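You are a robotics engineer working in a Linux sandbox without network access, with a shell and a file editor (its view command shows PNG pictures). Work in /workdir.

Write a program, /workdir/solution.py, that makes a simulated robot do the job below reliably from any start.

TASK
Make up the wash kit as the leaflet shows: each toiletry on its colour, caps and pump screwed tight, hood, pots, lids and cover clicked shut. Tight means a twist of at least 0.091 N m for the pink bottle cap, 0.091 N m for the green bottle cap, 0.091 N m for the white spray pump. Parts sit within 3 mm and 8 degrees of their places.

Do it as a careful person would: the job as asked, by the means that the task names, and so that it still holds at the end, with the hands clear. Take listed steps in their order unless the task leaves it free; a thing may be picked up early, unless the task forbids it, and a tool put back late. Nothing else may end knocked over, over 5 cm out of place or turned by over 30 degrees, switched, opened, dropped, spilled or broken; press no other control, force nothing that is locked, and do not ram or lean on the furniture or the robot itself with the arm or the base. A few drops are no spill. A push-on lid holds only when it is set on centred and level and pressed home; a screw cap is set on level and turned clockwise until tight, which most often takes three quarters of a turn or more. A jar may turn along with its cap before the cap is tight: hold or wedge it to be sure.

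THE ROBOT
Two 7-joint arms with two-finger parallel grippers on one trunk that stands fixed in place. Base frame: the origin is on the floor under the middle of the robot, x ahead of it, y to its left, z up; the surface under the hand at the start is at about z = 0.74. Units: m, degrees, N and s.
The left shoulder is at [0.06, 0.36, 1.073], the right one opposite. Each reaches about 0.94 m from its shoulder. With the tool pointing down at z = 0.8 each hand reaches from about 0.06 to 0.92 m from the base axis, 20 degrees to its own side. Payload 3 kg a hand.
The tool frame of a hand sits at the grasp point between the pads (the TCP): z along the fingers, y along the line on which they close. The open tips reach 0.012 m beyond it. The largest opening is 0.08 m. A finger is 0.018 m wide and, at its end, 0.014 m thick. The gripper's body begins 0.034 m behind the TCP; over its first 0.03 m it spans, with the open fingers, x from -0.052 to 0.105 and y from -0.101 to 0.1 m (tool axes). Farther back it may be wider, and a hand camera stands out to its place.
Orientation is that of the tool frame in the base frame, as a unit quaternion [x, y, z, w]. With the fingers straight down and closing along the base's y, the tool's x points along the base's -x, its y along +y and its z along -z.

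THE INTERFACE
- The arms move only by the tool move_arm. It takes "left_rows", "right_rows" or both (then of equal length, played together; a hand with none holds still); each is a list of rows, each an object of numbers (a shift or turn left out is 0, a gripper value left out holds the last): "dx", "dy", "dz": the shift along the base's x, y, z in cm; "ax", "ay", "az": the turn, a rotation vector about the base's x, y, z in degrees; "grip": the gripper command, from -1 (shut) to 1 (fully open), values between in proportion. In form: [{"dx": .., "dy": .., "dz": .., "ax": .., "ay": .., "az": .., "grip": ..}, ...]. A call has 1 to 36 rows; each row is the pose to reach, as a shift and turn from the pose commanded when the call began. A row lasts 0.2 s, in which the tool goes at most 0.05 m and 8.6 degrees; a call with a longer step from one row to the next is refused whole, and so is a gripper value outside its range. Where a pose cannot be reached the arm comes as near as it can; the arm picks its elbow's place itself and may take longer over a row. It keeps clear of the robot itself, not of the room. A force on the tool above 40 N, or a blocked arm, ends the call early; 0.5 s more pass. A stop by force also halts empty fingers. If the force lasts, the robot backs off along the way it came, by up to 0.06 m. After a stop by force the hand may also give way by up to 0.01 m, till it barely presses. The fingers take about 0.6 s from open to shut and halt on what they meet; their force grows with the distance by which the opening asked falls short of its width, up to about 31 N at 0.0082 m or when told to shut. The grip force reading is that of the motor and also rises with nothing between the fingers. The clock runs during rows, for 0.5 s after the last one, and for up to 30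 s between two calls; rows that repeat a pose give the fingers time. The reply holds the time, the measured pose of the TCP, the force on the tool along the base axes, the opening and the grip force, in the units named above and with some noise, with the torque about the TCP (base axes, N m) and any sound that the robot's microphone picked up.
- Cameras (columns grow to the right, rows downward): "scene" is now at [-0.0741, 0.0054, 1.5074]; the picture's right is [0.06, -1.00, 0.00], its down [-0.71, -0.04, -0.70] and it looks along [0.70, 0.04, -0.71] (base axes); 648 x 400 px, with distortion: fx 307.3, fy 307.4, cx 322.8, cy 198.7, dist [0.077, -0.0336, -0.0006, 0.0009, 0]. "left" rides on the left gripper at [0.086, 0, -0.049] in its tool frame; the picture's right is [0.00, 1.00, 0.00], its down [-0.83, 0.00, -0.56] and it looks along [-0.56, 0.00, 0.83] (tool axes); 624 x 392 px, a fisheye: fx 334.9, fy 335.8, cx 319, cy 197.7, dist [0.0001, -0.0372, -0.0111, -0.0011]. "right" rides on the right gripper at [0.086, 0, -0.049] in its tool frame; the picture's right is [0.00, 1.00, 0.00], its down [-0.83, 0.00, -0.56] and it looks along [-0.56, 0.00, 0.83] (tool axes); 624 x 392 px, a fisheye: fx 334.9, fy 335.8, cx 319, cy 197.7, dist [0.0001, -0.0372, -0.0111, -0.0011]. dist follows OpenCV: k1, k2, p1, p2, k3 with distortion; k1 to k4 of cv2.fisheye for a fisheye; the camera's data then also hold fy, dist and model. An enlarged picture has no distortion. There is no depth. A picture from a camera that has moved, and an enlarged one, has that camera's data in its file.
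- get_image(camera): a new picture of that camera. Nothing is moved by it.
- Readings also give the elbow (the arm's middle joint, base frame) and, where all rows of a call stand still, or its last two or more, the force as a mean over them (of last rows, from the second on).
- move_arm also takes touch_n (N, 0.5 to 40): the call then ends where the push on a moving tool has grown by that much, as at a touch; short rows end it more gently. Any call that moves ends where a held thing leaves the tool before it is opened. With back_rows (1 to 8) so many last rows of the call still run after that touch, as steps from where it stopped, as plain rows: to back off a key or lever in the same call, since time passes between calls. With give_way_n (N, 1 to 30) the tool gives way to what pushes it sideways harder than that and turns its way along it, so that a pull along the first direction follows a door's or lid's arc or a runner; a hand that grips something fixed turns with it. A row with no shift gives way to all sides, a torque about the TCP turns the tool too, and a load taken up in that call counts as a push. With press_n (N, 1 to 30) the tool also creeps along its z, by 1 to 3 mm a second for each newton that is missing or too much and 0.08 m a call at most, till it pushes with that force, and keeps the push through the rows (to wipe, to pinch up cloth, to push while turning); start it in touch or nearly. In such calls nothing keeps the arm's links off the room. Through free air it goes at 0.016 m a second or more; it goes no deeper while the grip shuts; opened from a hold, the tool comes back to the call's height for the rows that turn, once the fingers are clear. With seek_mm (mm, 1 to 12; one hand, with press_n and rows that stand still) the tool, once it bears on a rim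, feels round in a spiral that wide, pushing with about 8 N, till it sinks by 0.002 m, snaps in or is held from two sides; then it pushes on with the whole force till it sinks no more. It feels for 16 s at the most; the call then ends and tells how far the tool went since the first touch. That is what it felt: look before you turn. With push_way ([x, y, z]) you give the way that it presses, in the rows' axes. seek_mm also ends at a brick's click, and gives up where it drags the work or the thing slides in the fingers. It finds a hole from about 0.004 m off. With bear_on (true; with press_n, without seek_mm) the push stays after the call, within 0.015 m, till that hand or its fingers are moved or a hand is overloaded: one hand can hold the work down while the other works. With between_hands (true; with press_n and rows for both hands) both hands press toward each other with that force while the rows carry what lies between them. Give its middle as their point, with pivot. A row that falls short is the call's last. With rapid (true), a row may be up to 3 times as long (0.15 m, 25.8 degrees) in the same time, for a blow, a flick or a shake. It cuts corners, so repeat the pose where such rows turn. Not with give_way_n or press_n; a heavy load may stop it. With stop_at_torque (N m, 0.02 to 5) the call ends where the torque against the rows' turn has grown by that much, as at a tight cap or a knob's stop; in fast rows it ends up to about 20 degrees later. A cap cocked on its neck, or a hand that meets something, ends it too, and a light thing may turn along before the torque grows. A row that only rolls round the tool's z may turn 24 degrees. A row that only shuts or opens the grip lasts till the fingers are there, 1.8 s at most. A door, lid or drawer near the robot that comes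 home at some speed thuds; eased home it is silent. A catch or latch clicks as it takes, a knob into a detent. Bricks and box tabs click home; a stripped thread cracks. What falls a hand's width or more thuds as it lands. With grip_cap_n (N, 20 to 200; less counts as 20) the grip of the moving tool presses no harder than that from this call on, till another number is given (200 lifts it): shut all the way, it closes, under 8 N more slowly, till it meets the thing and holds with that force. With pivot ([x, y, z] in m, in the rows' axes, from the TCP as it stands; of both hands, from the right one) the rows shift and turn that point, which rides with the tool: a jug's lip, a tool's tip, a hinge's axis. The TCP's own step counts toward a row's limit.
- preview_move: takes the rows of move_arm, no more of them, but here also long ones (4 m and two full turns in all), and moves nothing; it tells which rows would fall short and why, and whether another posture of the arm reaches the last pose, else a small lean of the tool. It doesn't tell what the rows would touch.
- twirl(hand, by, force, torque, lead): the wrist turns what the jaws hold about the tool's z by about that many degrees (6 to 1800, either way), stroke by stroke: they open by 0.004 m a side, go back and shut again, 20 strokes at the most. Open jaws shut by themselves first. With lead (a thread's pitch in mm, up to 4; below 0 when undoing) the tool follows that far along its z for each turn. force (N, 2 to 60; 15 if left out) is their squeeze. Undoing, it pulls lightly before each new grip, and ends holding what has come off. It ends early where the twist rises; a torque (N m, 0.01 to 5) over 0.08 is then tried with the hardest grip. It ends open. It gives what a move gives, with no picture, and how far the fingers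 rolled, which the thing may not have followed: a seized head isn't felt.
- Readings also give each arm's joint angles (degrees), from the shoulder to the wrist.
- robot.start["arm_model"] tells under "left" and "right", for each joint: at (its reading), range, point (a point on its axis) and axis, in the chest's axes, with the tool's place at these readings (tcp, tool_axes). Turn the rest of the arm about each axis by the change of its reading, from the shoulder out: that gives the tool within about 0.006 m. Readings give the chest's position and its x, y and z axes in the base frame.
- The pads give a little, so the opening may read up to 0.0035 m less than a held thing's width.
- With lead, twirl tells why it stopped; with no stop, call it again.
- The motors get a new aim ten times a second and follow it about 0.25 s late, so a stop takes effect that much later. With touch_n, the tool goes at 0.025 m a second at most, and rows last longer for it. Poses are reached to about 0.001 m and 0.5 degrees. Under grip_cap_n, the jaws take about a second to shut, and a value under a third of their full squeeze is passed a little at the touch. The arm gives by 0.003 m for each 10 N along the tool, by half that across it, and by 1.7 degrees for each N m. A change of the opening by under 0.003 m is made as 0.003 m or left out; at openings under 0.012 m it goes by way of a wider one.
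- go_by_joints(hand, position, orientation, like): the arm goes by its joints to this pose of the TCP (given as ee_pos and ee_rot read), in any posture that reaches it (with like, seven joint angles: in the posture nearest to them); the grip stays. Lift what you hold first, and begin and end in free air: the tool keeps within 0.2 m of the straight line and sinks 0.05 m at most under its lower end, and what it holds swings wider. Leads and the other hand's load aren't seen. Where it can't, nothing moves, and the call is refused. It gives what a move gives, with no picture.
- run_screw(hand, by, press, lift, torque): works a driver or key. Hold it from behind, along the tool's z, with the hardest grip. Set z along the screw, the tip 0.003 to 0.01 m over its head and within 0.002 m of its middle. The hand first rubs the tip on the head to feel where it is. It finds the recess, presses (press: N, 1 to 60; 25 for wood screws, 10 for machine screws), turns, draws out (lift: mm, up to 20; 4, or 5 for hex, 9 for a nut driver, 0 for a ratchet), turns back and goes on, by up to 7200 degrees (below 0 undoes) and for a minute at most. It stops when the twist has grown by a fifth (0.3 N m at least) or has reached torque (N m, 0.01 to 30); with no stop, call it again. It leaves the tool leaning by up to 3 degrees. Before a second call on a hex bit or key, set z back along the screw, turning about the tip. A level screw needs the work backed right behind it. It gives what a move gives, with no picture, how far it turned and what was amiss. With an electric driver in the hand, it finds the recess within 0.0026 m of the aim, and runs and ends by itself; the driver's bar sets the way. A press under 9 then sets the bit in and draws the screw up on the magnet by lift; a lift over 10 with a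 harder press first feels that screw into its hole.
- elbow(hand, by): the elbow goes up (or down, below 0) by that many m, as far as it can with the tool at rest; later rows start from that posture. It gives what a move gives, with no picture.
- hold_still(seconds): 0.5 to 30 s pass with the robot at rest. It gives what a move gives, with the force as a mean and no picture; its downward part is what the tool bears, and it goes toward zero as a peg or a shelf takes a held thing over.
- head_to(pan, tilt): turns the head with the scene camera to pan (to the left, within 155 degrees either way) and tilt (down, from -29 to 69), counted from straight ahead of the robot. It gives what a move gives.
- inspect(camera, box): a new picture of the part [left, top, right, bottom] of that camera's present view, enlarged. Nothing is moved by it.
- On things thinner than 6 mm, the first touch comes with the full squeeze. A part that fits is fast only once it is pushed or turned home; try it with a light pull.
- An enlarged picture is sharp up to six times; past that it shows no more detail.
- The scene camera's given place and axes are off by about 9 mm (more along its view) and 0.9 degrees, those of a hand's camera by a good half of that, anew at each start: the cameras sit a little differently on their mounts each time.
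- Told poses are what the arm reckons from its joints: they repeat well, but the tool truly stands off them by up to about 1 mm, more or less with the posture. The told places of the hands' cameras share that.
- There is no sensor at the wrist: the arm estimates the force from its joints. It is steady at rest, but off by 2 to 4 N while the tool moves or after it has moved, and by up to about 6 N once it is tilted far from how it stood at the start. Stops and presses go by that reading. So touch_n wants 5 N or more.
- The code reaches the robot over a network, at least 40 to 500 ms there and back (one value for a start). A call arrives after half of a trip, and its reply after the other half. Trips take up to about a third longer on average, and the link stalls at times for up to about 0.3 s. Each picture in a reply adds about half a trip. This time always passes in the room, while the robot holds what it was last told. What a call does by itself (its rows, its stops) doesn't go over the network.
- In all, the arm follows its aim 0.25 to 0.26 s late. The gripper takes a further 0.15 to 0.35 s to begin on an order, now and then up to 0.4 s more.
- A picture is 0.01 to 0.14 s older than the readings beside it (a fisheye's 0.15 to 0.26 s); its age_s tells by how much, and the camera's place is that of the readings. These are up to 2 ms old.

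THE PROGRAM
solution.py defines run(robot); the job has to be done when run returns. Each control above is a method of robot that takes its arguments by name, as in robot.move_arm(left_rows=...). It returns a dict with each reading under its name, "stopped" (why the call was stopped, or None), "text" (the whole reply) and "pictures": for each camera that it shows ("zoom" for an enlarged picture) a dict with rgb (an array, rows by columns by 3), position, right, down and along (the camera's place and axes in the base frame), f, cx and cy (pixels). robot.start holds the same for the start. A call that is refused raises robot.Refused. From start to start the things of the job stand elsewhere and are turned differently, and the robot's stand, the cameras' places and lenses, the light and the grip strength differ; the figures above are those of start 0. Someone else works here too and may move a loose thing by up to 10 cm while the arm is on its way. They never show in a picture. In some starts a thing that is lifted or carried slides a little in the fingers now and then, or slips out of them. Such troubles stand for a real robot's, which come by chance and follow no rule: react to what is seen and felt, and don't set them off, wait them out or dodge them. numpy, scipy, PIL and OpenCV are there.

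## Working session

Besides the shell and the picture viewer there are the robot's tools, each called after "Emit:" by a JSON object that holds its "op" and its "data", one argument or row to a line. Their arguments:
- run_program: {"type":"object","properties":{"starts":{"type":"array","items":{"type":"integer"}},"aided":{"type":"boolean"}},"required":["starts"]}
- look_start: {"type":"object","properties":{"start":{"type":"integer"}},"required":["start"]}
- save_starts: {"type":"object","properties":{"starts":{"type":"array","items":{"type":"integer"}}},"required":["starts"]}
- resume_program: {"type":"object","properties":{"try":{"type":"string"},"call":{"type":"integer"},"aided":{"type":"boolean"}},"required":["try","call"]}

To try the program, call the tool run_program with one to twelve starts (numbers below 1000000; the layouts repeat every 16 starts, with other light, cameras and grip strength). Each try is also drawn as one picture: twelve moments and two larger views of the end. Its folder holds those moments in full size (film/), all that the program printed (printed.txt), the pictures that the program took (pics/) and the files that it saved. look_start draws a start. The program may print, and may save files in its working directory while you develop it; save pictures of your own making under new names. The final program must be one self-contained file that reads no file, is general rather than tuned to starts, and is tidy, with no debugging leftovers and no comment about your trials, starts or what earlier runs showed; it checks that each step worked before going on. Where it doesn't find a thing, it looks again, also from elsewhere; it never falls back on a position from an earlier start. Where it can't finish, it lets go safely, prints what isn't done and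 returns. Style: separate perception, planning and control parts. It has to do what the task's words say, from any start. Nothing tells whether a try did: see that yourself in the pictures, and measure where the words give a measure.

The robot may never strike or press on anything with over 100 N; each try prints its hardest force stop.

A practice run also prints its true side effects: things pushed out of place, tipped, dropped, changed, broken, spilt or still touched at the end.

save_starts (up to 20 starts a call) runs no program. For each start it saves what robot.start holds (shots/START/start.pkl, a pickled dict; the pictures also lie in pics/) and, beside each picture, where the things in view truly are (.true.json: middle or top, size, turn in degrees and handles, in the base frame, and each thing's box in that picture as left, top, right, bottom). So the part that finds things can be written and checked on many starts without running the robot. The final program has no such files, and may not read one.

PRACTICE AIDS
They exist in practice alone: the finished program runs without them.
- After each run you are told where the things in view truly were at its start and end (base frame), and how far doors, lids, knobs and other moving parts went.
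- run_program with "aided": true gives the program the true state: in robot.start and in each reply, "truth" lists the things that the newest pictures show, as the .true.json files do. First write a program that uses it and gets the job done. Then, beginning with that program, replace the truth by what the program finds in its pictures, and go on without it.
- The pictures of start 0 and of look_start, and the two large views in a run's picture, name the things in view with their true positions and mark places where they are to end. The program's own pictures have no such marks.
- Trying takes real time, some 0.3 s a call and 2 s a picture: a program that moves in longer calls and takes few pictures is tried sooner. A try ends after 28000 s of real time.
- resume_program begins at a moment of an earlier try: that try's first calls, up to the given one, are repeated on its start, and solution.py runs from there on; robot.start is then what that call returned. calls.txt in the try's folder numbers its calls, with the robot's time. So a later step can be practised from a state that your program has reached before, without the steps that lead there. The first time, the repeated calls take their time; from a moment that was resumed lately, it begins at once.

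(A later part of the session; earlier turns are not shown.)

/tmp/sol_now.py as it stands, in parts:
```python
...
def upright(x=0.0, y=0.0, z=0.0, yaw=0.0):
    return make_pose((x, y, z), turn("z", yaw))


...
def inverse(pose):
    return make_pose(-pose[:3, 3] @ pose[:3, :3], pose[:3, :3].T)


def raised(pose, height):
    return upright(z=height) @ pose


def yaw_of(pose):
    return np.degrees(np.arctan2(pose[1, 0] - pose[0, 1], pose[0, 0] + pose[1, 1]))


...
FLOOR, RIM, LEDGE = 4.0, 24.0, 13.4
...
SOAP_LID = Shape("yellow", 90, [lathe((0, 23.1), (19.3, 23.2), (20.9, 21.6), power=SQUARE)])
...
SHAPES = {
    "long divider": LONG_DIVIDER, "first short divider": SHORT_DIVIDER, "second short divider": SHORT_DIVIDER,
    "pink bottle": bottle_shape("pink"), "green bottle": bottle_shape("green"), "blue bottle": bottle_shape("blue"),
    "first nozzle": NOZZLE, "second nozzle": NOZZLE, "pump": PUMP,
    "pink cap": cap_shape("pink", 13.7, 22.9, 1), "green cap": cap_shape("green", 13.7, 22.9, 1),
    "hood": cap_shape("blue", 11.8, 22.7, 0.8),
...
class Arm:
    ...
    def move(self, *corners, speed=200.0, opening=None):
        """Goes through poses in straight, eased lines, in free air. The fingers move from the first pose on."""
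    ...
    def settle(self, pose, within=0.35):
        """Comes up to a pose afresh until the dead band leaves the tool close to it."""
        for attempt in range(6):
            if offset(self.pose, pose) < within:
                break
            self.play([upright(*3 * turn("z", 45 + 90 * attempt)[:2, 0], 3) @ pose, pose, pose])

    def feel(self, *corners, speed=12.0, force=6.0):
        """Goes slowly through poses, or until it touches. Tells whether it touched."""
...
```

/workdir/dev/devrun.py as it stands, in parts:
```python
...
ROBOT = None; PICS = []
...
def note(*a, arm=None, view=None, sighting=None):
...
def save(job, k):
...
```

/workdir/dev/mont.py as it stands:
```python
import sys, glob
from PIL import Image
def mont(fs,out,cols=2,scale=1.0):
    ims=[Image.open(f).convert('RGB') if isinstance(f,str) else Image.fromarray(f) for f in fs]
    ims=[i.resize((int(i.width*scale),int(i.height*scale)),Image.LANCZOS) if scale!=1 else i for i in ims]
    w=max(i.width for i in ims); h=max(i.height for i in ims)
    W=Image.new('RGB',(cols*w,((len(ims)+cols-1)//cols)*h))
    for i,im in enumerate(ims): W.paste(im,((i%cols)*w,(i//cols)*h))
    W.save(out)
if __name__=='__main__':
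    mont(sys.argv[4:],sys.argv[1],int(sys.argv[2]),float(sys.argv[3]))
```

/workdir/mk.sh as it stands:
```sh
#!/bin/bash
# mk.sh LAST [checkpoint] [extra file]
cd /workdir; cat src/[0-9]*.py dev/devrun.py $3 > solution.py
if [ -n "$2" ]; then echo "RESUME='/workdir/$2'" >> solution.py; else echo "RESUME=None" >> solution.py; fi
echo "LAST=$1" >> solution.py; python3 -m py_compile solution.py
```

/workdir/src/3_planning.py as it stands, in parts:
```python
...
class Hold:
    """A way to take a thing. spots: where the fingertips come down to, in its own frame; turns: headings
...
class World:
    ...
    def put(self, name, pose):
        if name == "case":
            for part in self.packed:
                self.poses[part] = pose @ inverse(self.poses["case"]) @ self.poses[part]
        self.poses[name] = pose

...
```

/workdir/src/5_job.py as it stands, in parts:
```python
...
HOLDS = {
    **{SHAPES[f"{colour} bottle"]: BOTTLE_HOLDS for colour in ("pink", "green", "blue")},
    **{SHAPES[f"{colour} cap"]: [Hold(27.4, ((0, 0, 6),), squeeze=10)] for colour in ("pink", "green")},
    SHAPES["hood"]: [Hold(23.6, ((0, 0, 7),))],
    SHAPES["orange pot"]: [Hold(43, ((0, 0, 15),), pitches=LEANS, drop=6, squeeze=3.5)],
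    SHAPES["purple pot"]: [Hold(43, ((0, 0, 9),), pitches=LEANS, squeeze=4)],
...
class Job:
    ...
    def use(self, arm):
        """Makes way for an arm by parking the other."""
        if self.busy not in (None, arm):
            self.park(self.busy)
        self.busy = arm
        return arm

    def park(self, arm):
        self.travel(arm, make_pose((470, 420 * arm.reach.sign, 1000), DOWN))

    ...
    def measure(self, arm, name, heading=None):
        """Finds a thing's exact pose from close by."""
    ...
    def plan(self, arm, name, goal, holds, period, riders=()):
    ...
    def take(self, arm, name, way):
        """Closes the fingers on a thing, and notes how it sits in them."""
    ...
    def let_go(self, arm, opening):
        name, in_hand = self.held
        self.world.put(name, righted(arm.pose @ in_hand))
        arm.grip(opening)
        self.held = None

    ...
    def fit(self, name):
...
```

```bash
cd /workdir; python3 dev/mont.py pics/m.png 3 0.7 runs/032_start1/fit0509.jpg runs/032_start1/fit0523.jpg runs/032_start1/fit0527.jpg runs/032_start1/fit0537.jpg runs/032_start1/fit0541.jpg runs/032_start1/fit0545.jpg; sed -n 1,12p runs/032_start1/calls.txt | cut -c1-200; grep -n "^52[0-9]\|^53[5-9]" runs/032_start1/calls.txt | cut -c1-300
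```

```text
1 2.2 s move_arm
2 2.4 s inspect
3 5.0 s move_arm
4 5.3 s inspect
5 7.9 s move_arm
6 8.1 s inspect
7 10.5 s move_arm
8 10.7 s inspect
9 14.3 s move_arm
10 14.5 s inspect
11 17.3 s move_arm
12 17.5 s inspect
520:520 1029.0 s move_arm
521:521 1030.3 s move_arm
522:522 1032.0 s move_arm
523:523 1032.1 s inspect
524:524 1033.6 s move_arm
525:525 1033.8 s inspect
526:526 1049.7 s hold_still
527:527 1049.8 s inspect
528:528 1051.9 s move_arm
529:529 1053.0 s move_arm
535:535 1064.9 s move_arm
536:536 1066.4 s move_arm
537:537 1066.6 s inspect
538:538 1068.0 s move_arm
539:539 1068.2 s inspect
```

View /workdir/pics/m.png

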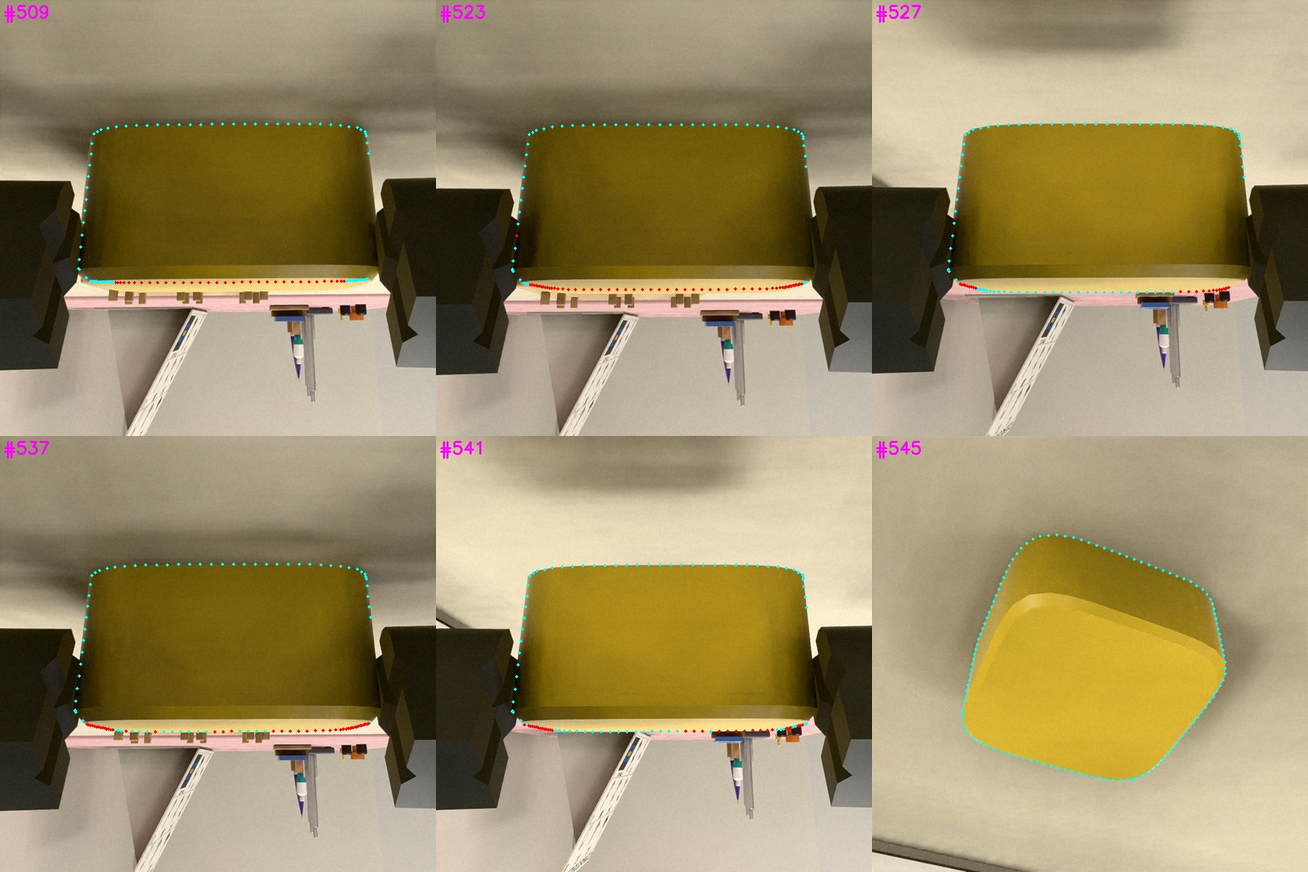

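```bash
cd /workdir
cat > dev/e_lid2.py <<'EOF'

def EXTRA(job):
    w = job.world
    arm = job.use(job.left)
    case = job.measure(arm, "case")
    job.measure(arm, "purple pot")
    goal = case @ upright(-54 - 2.6, -27 + 2.6, FLOOR + 20.3)
    goal = upright(*goal[:3, 3], yaw_of(w.poses["purple pot"]))
    way = job.plan(arm, "purple pot", goal, HOLDS[SHAPES["purple pot"]], 360 * 0, ("orange pot",))
    way.spins = way.spins[0], way.spins[0]
    job.take(arm, "purple pot", way)
    tool = goal @ upright(yaw=way.spins[0]) @ inverse(job.held[1])
    arm.move(raised(arm.aim, 2)); arm.move(raised(tool, 2)); arm.settle(raised(tool, 2)); arm.feel(tool)
    job.let_go(arm, 50)
    p = job.measure(arm, "purple pot"); note("pot in case", inverse(case) @ p)
    w.put("orange pot", raised(p, -20.3))
    HOLDS[SOAP_LID] = [Hold(46.2, ((-23.9, 0, 6.5),), pitches=(25,), drop=6.2, squeeze=3, release=3)]
    global room_cost
    rc = room_cost
    room_cost = lambda gap, wanted=6.0, least=0.5: rc(gap, wanted, least if least > 1 else -1.5)
    job.fit("soap lid")
    room_cost = rc
    print("lid done", ROBOT.n); save(job, 21)
    job.fit("pot lid")
    print("pot lid done", ROBOT.n); save(job, 22)
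    job.fit("cover")
    job.park(job.busy)
EOF
./mk.sh 0 runs/031_start1/ck20.pkl dev/e_lid2.py
```

```text
(no output)
```

Emit:
{"op": "resume_program", "data": {
  "try": "031_start1",
  "call": 500
}}

```text
start 1: the program ran to its end; ended at 1137 s after 85 calls; force stops 0; side effects: none; picture: runs/033_start1/film.png
truly, at the start (base frame, m): grey wash case middle [0.697, -0.019, 0.752], turned -86.0 degrees; long divider middle [0.896, 0.296, 0.757], turned -93.0 degrees; short divider middle [0.856, 0.298, 0.757], turned -93.0 degrees; short divider middle [0.816, 0.3, 0.757], turned -93.0 degrees; pink travel bottle middle [0.802, 0.049, 0.777], turned -90.0 degrees; white bottle nozzle middle [0.677, -0.212, 0.756], turned -84.0 degrees; green travel bottle middle [0.831, 0.147, 0.777], turned -74.0 degrees; white bottle nozzle middle [0.684, -0.269, 0.756], turned -84.0 degrees; blue spray bottle middle [0.726, 0.236, 0.777], turned -83.0 degrees; orange cream pot middle [0.636, 0.144, 0.753], turned -81.0 degrees; yellow soap holder middle [0.558, 0.181, 0.748], turned -90.0 degrees; small soap cake middle [0.67, 0.232, 0.75], turned -96.0 degrees; small black tube middle [0.715, 0.45, 0.784], turned -74.0 degrees; pink bottle cap middle [0.585, -0.107, 0.752], turned -128.0 degrees; green bottle cap middle [0.566, -0.177, 0.752], turned -75.0 degrees; white spray pump middle [0.692, -0.347, 0.795], turned -84.0 degrees
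truly, at the end (base frame, m): grey wash case middle [0.674, 0.004, 0.752], turned -90.0 degrees; long divider middle [0.675, 0.004, 0.753], turned -90.0 degrees; short divider middle [0.674, 0.031, 0.753], turned 0.0 degrees; short divider middle [0.674, -0.023, 0.753], turned 0.0 degrees; pink travel bottle middle [0.703, 0.059, 0.781], turned -106.0 degrees; green travel bottle middle [0.702, 0.006, 0.781], turned -176.0 degrees; blue spray bottle middle [0.698, -0.05, 0.781], turned -139.0 degrees; orange cream pot middle [0.647, 0.057, 0.757], turned 126.0 degrees; yellow soap holder middle [0.646, 0.005, 0.752], turned 90.0 degrees; small soap cake middle [0.647, 0.004, 0.758], turned 2.0 degrees; small black tube middle [0.646, -0.049, 0.788], turned -90.0 degrees; pink bottle cap middle [0.703, 0.059, 0.819], turned -147.0 degrees; green bottle cap middle [0.702, 0.006, 0.819], turned -147.0 degrees; white spray pump middle [0.698, -0.05, 0.796], turned -105.0 degrees; blue spray hood middle [0.698, -0.05, 0.834], turned -78.0 degrees; purple cream pot middle [0.647, 0.057, 0.777], turned -160.0 degrees
(649.6 60.9 763.2 y-45.2 t0.0) 1.00 moved [-0.2 -0.3 -0.2]
#517 pot in case (-56.5 -24.7 24.4 y45.2 t0.0)
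#520   measured soap holder (644.8 5.0 743.3 y180.0 t0.0) 0.82 moved [0.2 -0.3 0.2]
#522   measured soap lid (813.7 -50.9 739.3 y-90.8 t0.0) 1.00 moved [0.0 -0.0 -0.1]
#523   plan soap lid take [89.2 25.0 0.0] put [-0.0 25.0 0.0] at [-23.7 0.0 22.1] drop 6.20
#527   took soap lid error [0.4 -0.1 0.0] | w44.5 f[0.0 -3.1 -0.6] 
#528   in hand soap lid 0.66 shift [-0.4 1.0 0.6] [0.0 2.0 0.2]
#530   in hand soap lid 0.70 shift [-0.3 0.8 0.6] [-0.0 1.9 0.0]
#534   over [-0.1 0.3 0.2] [0.0 0.0 -0.2]
#535   lowered [0.8 0.5 9.7] [0.2 -0.2 -0.2] | w44.2 f[2.6 -1.8 5.7] 
#536   push [165.0 -25.0 0.0]
#539   touched [0.1 0.2 0.3] | w0.0 f[-0.6 -2.3 5.2] 
#540   pressed 8 [-0.6 -0.0 0.3] | w0.0 f[0.4 -1.8 7.6] 
#541   pressed 14 [-0.1 0.3 -1.5] | w0.0 f[-0.9 -3.4 14.4] ['heard: snap']
lid done 543
#545   measured purple pot (649.6 60.6 763.4 y-45.2 t0.0) 1.00 moved [0.2 -0.2 0.2]
#547   measured pot lid (677.8 -440.3 739.3 y-90.0 t0.0) 0.88 moved [-0.1 0.1 -0.1]
#548   plan pot lid take [15.0 -0.0 0.0] put [-30.4 -0.0 0.0] at [0.0 0.0 16.0] drop 0.00
#552   took pot lid error [0.6 -0.0 0.1] | w42.1 f[0.9 -1.0 1.4] 
#553   in hand pot lid 0.91 shift [0.0 1.0 -0.6] [-0.2 -0.6 0.0]
#555   in hand pot lid 0.88 shift [-0.0 1.0 -0.7] [-0.2 -0.2 0.0]
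#556   over [-0.1 0.2 -0.4] [0.1 0.1 0.3]
#557   lowered [0.6 -0.0 3.6] [0.0 0.1 -0.2] | w41.9 f[0.7 -0.9 1.3] ['touch']
#558   pressed 8 [0.5 -0.2 0.7] | w42.2 f[1.8 -2.7 6.5] 
#559   pressed 14 [0.8 -0.1 0.4] | w42.1 f[0.9 -2.4 14.5] 
#560   pressed 20 [0.7 0.1 -2.1] | w41.9 f[1.0 -4.2 19.3] 
#561   pressed 28 [1.1 -0.0 -3.1] | w41.9 f[-1.1 -6.5 27.7] ['heard: snap']
pot lid done 564
#566   measured case (673.7 4.8 739.3 y-90.6 t0.0) 0.99 moved [-0.6 -0.1 -0.1]
#568   measured cover (810.5 -338.2 739.2 y-96.8 t0.0) 1.00 moved [0.3 0.4 -0.2]
#569   plan cover take [83.2 -0.0 0.0] put [89.4 -0.0 0.0] at [0.0 0.0 113.5] drop 0.00
#573   took cover error [0.0 0.4 -0.5] | w13.8 f[-1.5 -1.9 0.6] 
#574   in hand cover 0.86 shift [0.9 0.9 -2.5] [0.1 -0.1 0.6]
#576   in hand cover 0.86 shift [1.2 0.7 -2.7] [-0.0 -0.2 1.2]
#577   over [-0.1 -0.3 -0.2] [0.2 -0.1 0.1]
#578   lowered [-0.2 0.5 1.3] [0.2 -0.1 0.1] | w13.8 f[1.1 -1.7 1.2] ['touch']
#579   pressed 8 [-0.2 0.3 1.3] | w13.8 f[0.4 -2.8 6.1] 
#580   pressed 14 [-0.1 -0.0 1.1] | w13.8 f[0.0 -2.3 12.2] 
#581   pressed 20 [0.1 -0.0 0.0] | w13.8 f[1.1 -2.4 16.9] ['heard: snap']
```

```bash
cd /workdir
head -20 runs/033_start1/printed.txt | cut -c1-200
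```

```text
#502   measured case (673.8 4.2 738.8 y-90.4 t0.0) 1.00 moved [0.2 0.3 -0.1]
#504   measured purple pot (645.9 58.7 763.2 y-45.4 t0.0) 1.00 moved [-0.3 0.1 -0.1]
#505   plan purple pot take [-45.4 -0.0 0.0] put [-45.4 -0.0 0.0] at [0.0 0.0 22.0] drop 0.00
#509   took purple pot error [-0.0 0.2 -0.3] | w42.6 f[1.2 1.0 1.0] 
#517   measured purple pot (649.6 60.9 763.2 y-45.2 t0.0) 1.00 moved [-0.2 -0.3 -0.2]
#517 pot in case (-56.5 -24.7 24.4 y45.2 t0.0)
#520   measured soap holder (644.8 5.0 743.3 y180.0 t0.0) 0.82 moved [0.2 -0.3 0.2]
#522   measured soap lid (813.7 -50.9 739.3 y-90.8 t0.0) 1.00 moved [0.0 -0.0 -0.1]
#523   plan soap lid take [89.2 25.0 0.0] put [-0.0 25.0 0.0] at [-23.7 0.0 22.1] drop 6.20
#527   took soap lid error [0.4 -0.1 0.0] | w44.5 f[0.0 -3.1 -0.6] 
#528   in hand soap lid 0.66 shift [-0.4 1.0 0.6] [0.0 2.0 0.2]
#530   in hand soap lid 0.70 shift [-0.3 0.8 0.6] [-0.0 1.9 0.0]
#534   over [-0.1 0.3 0.2] [0.0 0.0 -0.2]
#535   lowered [0.8 0.5 9.7] [0.2 -0.2 -0.2] | w44.2 f[2.6 -1.8 5.7] 
#536   push [165.0 -25.0 0.0]
#539   touched [0.1 0.2 0.3] | w0.0 f[-0.6 -2.3 5.2] 
#540   pressed 8 [-0.6 -0.0 0.3] | w0.0 f[0.4 -1.8 7.6] 
#541   pressed 14 [-0.1 0.3 -1.5] | w0.0 f[-0.9 -3.4 14.4] ['heard: snap']
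lid done 543
#545   measured purple pot (649.6 60.6 763.4 y-45.2 t0.0) 1.00 moved [0.2 -0.2 0.2]
```

View /workdir/runs/033_start1/film.png

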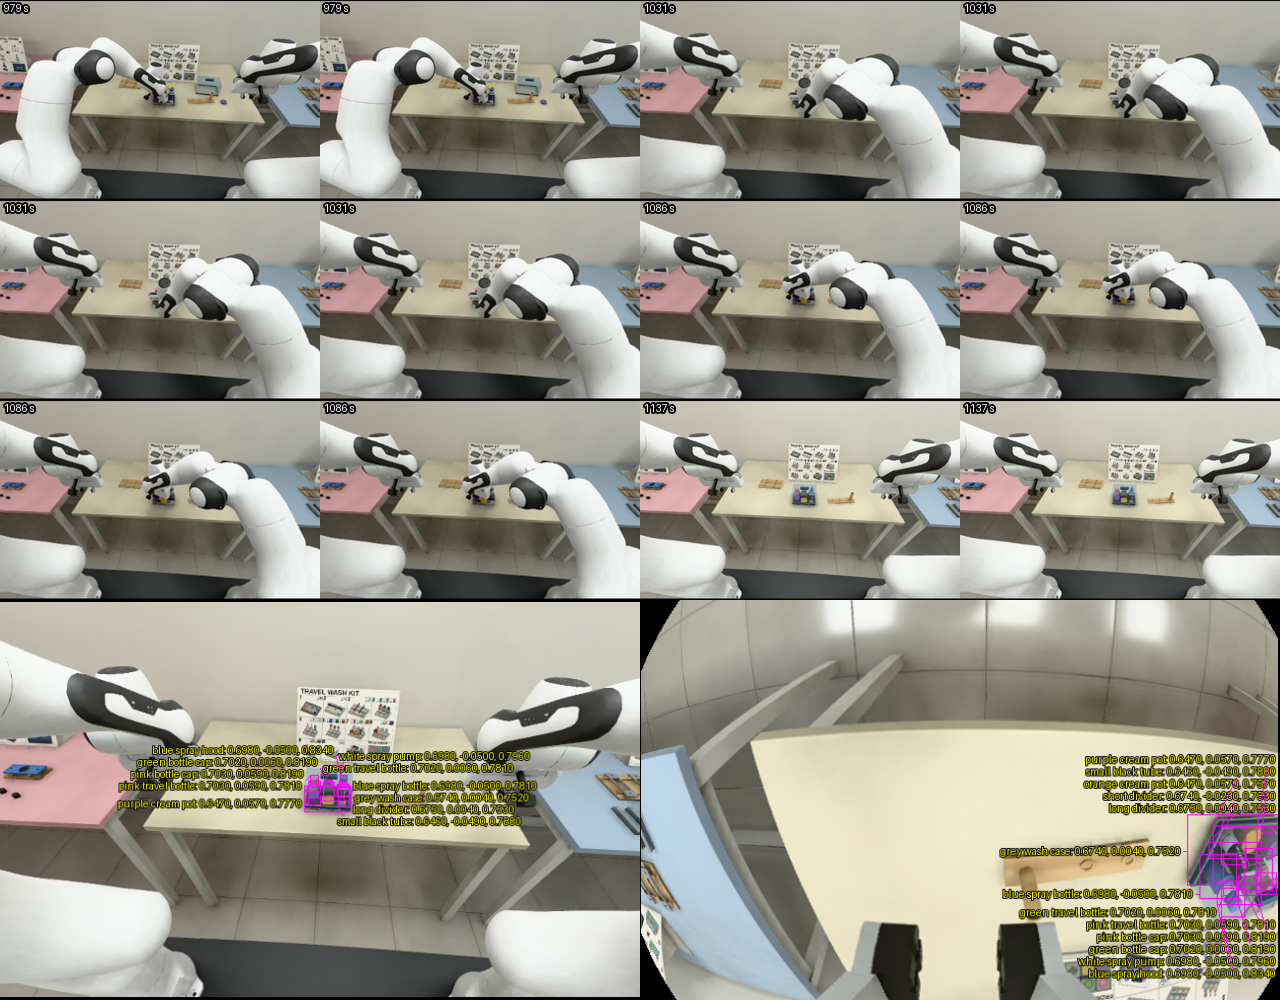

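```bash
cd /workdir; cp -r src src_v1; cat dev/tp.py dev/truth.py; grep -h "lowered\|pressed\|on neck\|took\|plan " runs/019_start1/printed.txt runs/028_start1/printed.txt | cut -c1-170 | head -70
```

```text
import sys,pickle,time,json; sys.path.insert(0,'/workdir'); sys.path.insert(0,'/workdir/dev')
import glob
src=''.join(open(f).read() for f in sorted(glob.glob('/workdir/src/[0-9]*.py')))
open('/tmp/sol_now.py','w').write(src); sys.path.insert(0,'/tmp')
from sol_now import *
from mont import mont
from PIL import Image
np.set_printoptions(precision=2,suppress=True,linewidth=200)
def draw(view,sight,im=None):
    im=view.picture['rgb'].copy() if im is None else im
    if sight is not None and sight.edges is not None:
        e=sight.edges; m=abs(e.misfit(view,sight.pose))<max(.4,1.6/view.scale(sight.pose[:3,3]))
        for q,ok,s in zip(view.project(apply(sight.pose,e.points)),m,e.strength): cv2.circle(im,tuple(np.rint(q).astype(int)),2,(0,255,255) if ok and s>.5 else (255,0,0),-1)
    return im
def show(T): return '%.2f %.2f %.2f y%.2f t%.1f'%(*T[:3,3],yaw_of(T),tilt_of(T))
def load(f):
    f=f.replace('.png','')
    p=json.load(open(f+'.json')); p={k:(np.array(v) if isinstance(v,list) else v) for k,v in p.items()}; p['rgb']=np.array(Image.open(f+'.png').convert('RGB')); return p
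import json, numpy as np
def truth(s):
    things={}
    for c in ['scene','left','right']:
        for t in json.load(open(f'/workdir/shots/{s%16}/pics/000_{c}.true.json'))['things']:
            things.setdefault((t['name'],tuple(t['centre'])),t)
    return list(things.values())
#60   plan blue bottle take [-9.0 -0.0 0.0] put [-24.0 -0.0 0.0] at [0.0 0.0 76.5] drop 0.00
#64   took blue bottle error [-0.4 -0.2 -0.1] | w18.4 f[-0.1 1.1 1.3] tq[-0.07  0.   -0.04] 
#69   lowered [0.0 -0.5 0.3] [0.1 0.1 -0.2] | w18.4 f[-0.9 0.2 1.8] tq[ 0.   -0.07 -0.06] ['touch']
#71   plan case take [3.6 -0.0 0.0] put [0.0 -0.0 0.0] at [-80.5 -27.0 29.0] drop 0.00
#75   took case error [-0.0 0.1 -0.6] | w2.6 f[-0.5 1.8 0.7] tq[-0.09  0.1   0.03] 
#80   plan second short divider take [-93.1 -0.0 0.0] put [-93.1 -0.0 0.0] at [0.0 0.0 21.0] drop 0.00
#84   took second short divider error [0.5 -0.2 -0.1] | w3.5 f[0.6 1.5 1.0] tq[-0.12  0.05  0.01] 
#91   plan long divider take [-93.1 -0.0 0.0] put [-89.8 -0.0 0.0] at [0.0 0.0 21.0] drop 0.00
#95   took long divider error [-0.2 0.4 -0.2] | w3.0 f[-0.3 1.3 0.8] tq[-0.08 -0.01 -0.08] 
#105   lowered [0.6 0.0 -0.5] [0.2 -0.1 0.1] | w3.0 f[0.4 1.1 1.5] tq[-0.11  0.02 -0.07] ['touch']
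#111   plan first short divider take [-93.2 -0.0 0.0] put [0.1 -0.0 0.0] at [-20.0 0.0 21.0] drop 0.00
#115   took first short divider error [-0.1 0.4 -0.1] | w3.0 f[1.0 0.7 2.2] tq[-0.05  0.15  0.  ] 
#120   lowered [0.0 -0.2 0.5] [0.1 0.0 0.2] | w3.0 f[0.0 0.7 2.0] tq[ 0.04 -0.09 -0.08] ['touch']
#124   plan second short divider take [-93.2 -0.0 0.0] put [-93.2 -0.0 0.0] at [0.0 0.0 21.0] drop 0.00
#128   took second short divider error [-0.1 0.4 -0.3] | w3.5 f[0.6 1.9 1.0] tq[-0.2   0.12 -0.03] 
#135   plan second short divider take [-93.5 -0.0 0.0] put [0.1 -0.0 0.0] at [20.0 0.0 21.0] drop 0.00
#139   took second short divider error [0.5 0.0 -0.2] | w3.0 f[1.0 1.9 0.3] tq[-0.15  0.06 -0.18] 
#143   lowered [0.4 -0.3 -0.4] [0.2 0.2 0.1] | w3.0 f[-2.1 2.0 5.2] tq[-0.04 -0.05 -0.08] 
#149   plan pink bottle take [-17.0 15.0 -0.0] put [-14.8 15.0 0.0] at [0.1 0.3 78.4] drop 0.00
#153   took pink bottle error [0.0 0.2 0.1] | w18.4 f[1.0 0.2 1.6] tq[0.07 0.15 0.05] 
#158   lowered [0.4 0.1 -0.1] [0.1 -0.1 -0.2] | w18.4 f[1.1 -0.6 0.6] tq[ 0.1   0.2  -0.05] ['touch']
#164   plan green bottle take [-16.0 15.0 -0.0] put [-29.9 15.0 0.0] at [0.1 0.2 78.4] drop 0.00
#168   took green bottle error [-0.3 -0.0 -0.6] | w18.9 f[0.8 -1.5 1.3] tq[ 0.26  0.26 -0.01] 
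#172   lowered [-0.2 0.0 -0.3] [0.1 0.1 -0.1] | w18.9 f[0.3 0.6 3.7] tq[0.11 0.24 0.01] 
#178   plan blue bottle take [-39.0 -0.0 0.0] put [-29.9 -0.0 0.0] at [0.0 0.0 76.5] drop 0.00
#182   took blue bottle error [0.3 -0.3 0.4] | w19.0 f[0.9 0.7 0.6] tq[-0.02  0.09 -0.11] 
#186   lowered [0.0 0.2 -0.0] [-0.1 -0.1 0.3] | w19.0 f[0.4 2.0 1.3] tq[-0.14  0.    0.07] ['touch']
#193   plan first nozzle take [15.0 -0.0 0.0] put [30.1 -0.0 0.0] at [0.0 0.0 20.0] drop 0.00
#197   took first nozzle error [-0.0 0.6 -0.5] | w18.4 f[-0.7 -1.6 -0.3] tq[0.06 0.   0.09] 
#202   lowered [0.9 0.2 1.1] [-0.1 0.2 -0.1] | w18.4 f[0.6 -0.9 0.1] tq[-0.03  0.15  0.1 ] ['touch']
#203   pressed 12 [1.2 0.5 0.8] | w18.4 f[-0.5 -3.0 11.9] tq[-0.11  0.21  0.06] 
#204   pressed 20 [2.1 0.7 0.9] | w18.4 f[-2.6 -3.1 20.8] tq[-0.19  0.24  0.03] 
#205   pressed 28 [3.1 1.6 0.6] | w18.4 f[-4.4 -4.5 27.5] tq[-0.14  0.16  0.04] 
#211   plan second nozzle take [-30.0 -0.0 0.0] put [30.1 -0.0 0.0] at [0.0 0.0 20.0] drop 0.00
#215   took second nozzle error [0.6 0.3 0.3] | w18.2 f[0.8 -2.3 0.9] tq[0.24 0.12 0.  ] 
#219   lowered [0.1 -0.1 1.6] [-0.1 0.2 -0.0] | w18.1 f[0.1 -0.4 1.6] tq[-0.01  0.22  0.19] ['touch']
#220   pressed 12 [0.8 0.3 1.4] | w18.2 f[-2.7 -1.5 11.8] tq[-0.19  0.04  0.15] 
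#221   pressed 20 [1.4 0.3 1.3] | w18.2 f[-4.1 -1.7 19.2] tq[-0.24  0.02  0.14] 
#222   pressed 28 [2.6 1.3 1.2] | w18.2 f[-5.7 -2.9 28.8] tq[-0.33 -0.01  0.12] 
#228   plan pump take [0.0 -0.0 0.0] put [30.1 -0.0 0.0] at [0.0 0.0 69.0] drop 0.00
#232   took pump error [0.1 -0.1 0.2] | w26.2 f[-0.1 -1.0 2.1] tq[0.04 0.02 0.09] 
#237   lowered [0.5 -0.3 10.1] [0.1 0.0 0.2] | w26.2 f[0.6 -2.5 0.8] tq[ 0.15  0.16 -0.03] ['touch']
#228   plan pump take [0.0 -0.0 0.0] put [30.1 -0.0 0.0] at [0.0 0.0 69.0] drop 0.00
#232   took pump error [-0.1 -0.3 -0.6] | w26.2 f[-0.9 -1.7 1.9] 
#242   lowered [0.1 0.1 4.6] [-0.1 0.1 0.1] | w26.2 f[0.1 -3.2 2.0] ['touch']
#243   on neck [0.1 0.2 4.3] | w26.2 f[-0.8 -4.3 11.6] 
#285   plan pink cap take [30.0 -0.0 0.0] put [30.1 -0.0 0.0] at [0.0 0.0 19.0] drop 0.00
#289   took pink cap error [-0.4 -0.3 -0.4] | w26.6 f[0.7 -2.0 0.6] 
#298   lowered [0.6 -0.1 12.0] [0.1 0.1 0.0] | w26.4 f[0.6 -1.1 0.1] ['touch']
#299   on neck [-0.1 0.6 5.4] | w26.4 f[-0.4 -1.8 10.0] 
#335   plan green cap take [15.0 -0.0 0.0] put [30.1 -0.0 0.0] at [0.0 0.0 19.0] drop 0.00
#339   took green cap error [0.0 0.2 0.3] | w26.6 f[1.0 -1.4 0.3] 
#348   lowered [0.0 -0.1 11.1] [-0.1 0.2 0.2] | w26.6 f[0.8 -1.7 0.8] ['touch']
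#349   on neck [-0.3 0.0 5.6] | w26.6 f[-1.2 -2.6 9.9] 
#397   plan hood take [15.0 -0.0 0.0] put [30.1 -0.0 0.0] at [0.0 0.0 20.0] drop 0.00
#401   took hood error [-0.1 0.5 -0.7] | w22.2 f[0.3 -0.8 1.3] 
#405   lowered [-0.1 0.1 1.3] [-0.2 -0.3 0.1] | w22.2 f[0.8 -2.3 1.9] ['touch']
#406   pressed 8 [-0.3 0.3 0.9] | w22.2 f[0.4 -2.4 7.2] 
#407   pressed 14 [0.1 -0.1 0.4] | w22.2 f[0.5 -1.5 13.8] 
#408   pressed 20 [0.5 0.1 -0.5] | w22.2 f[-0.8 -2.9 21.1] ['heard: snap']
#409   pressed 28 [0.8 0.6 -0.7] | w22.2 f[-0.4 -3.2 28.9] 
#418   plan orange pot take [-15.0 -15.0 0.0] put [-165.3 -15.0 0.0] at [-0.3 0.0 35.9] drop 0.00
#422   took orange pot error [-0.3 0.2 0.1] | w28.2 f[0.2 1.1 1.6] ['heard: crack']
```

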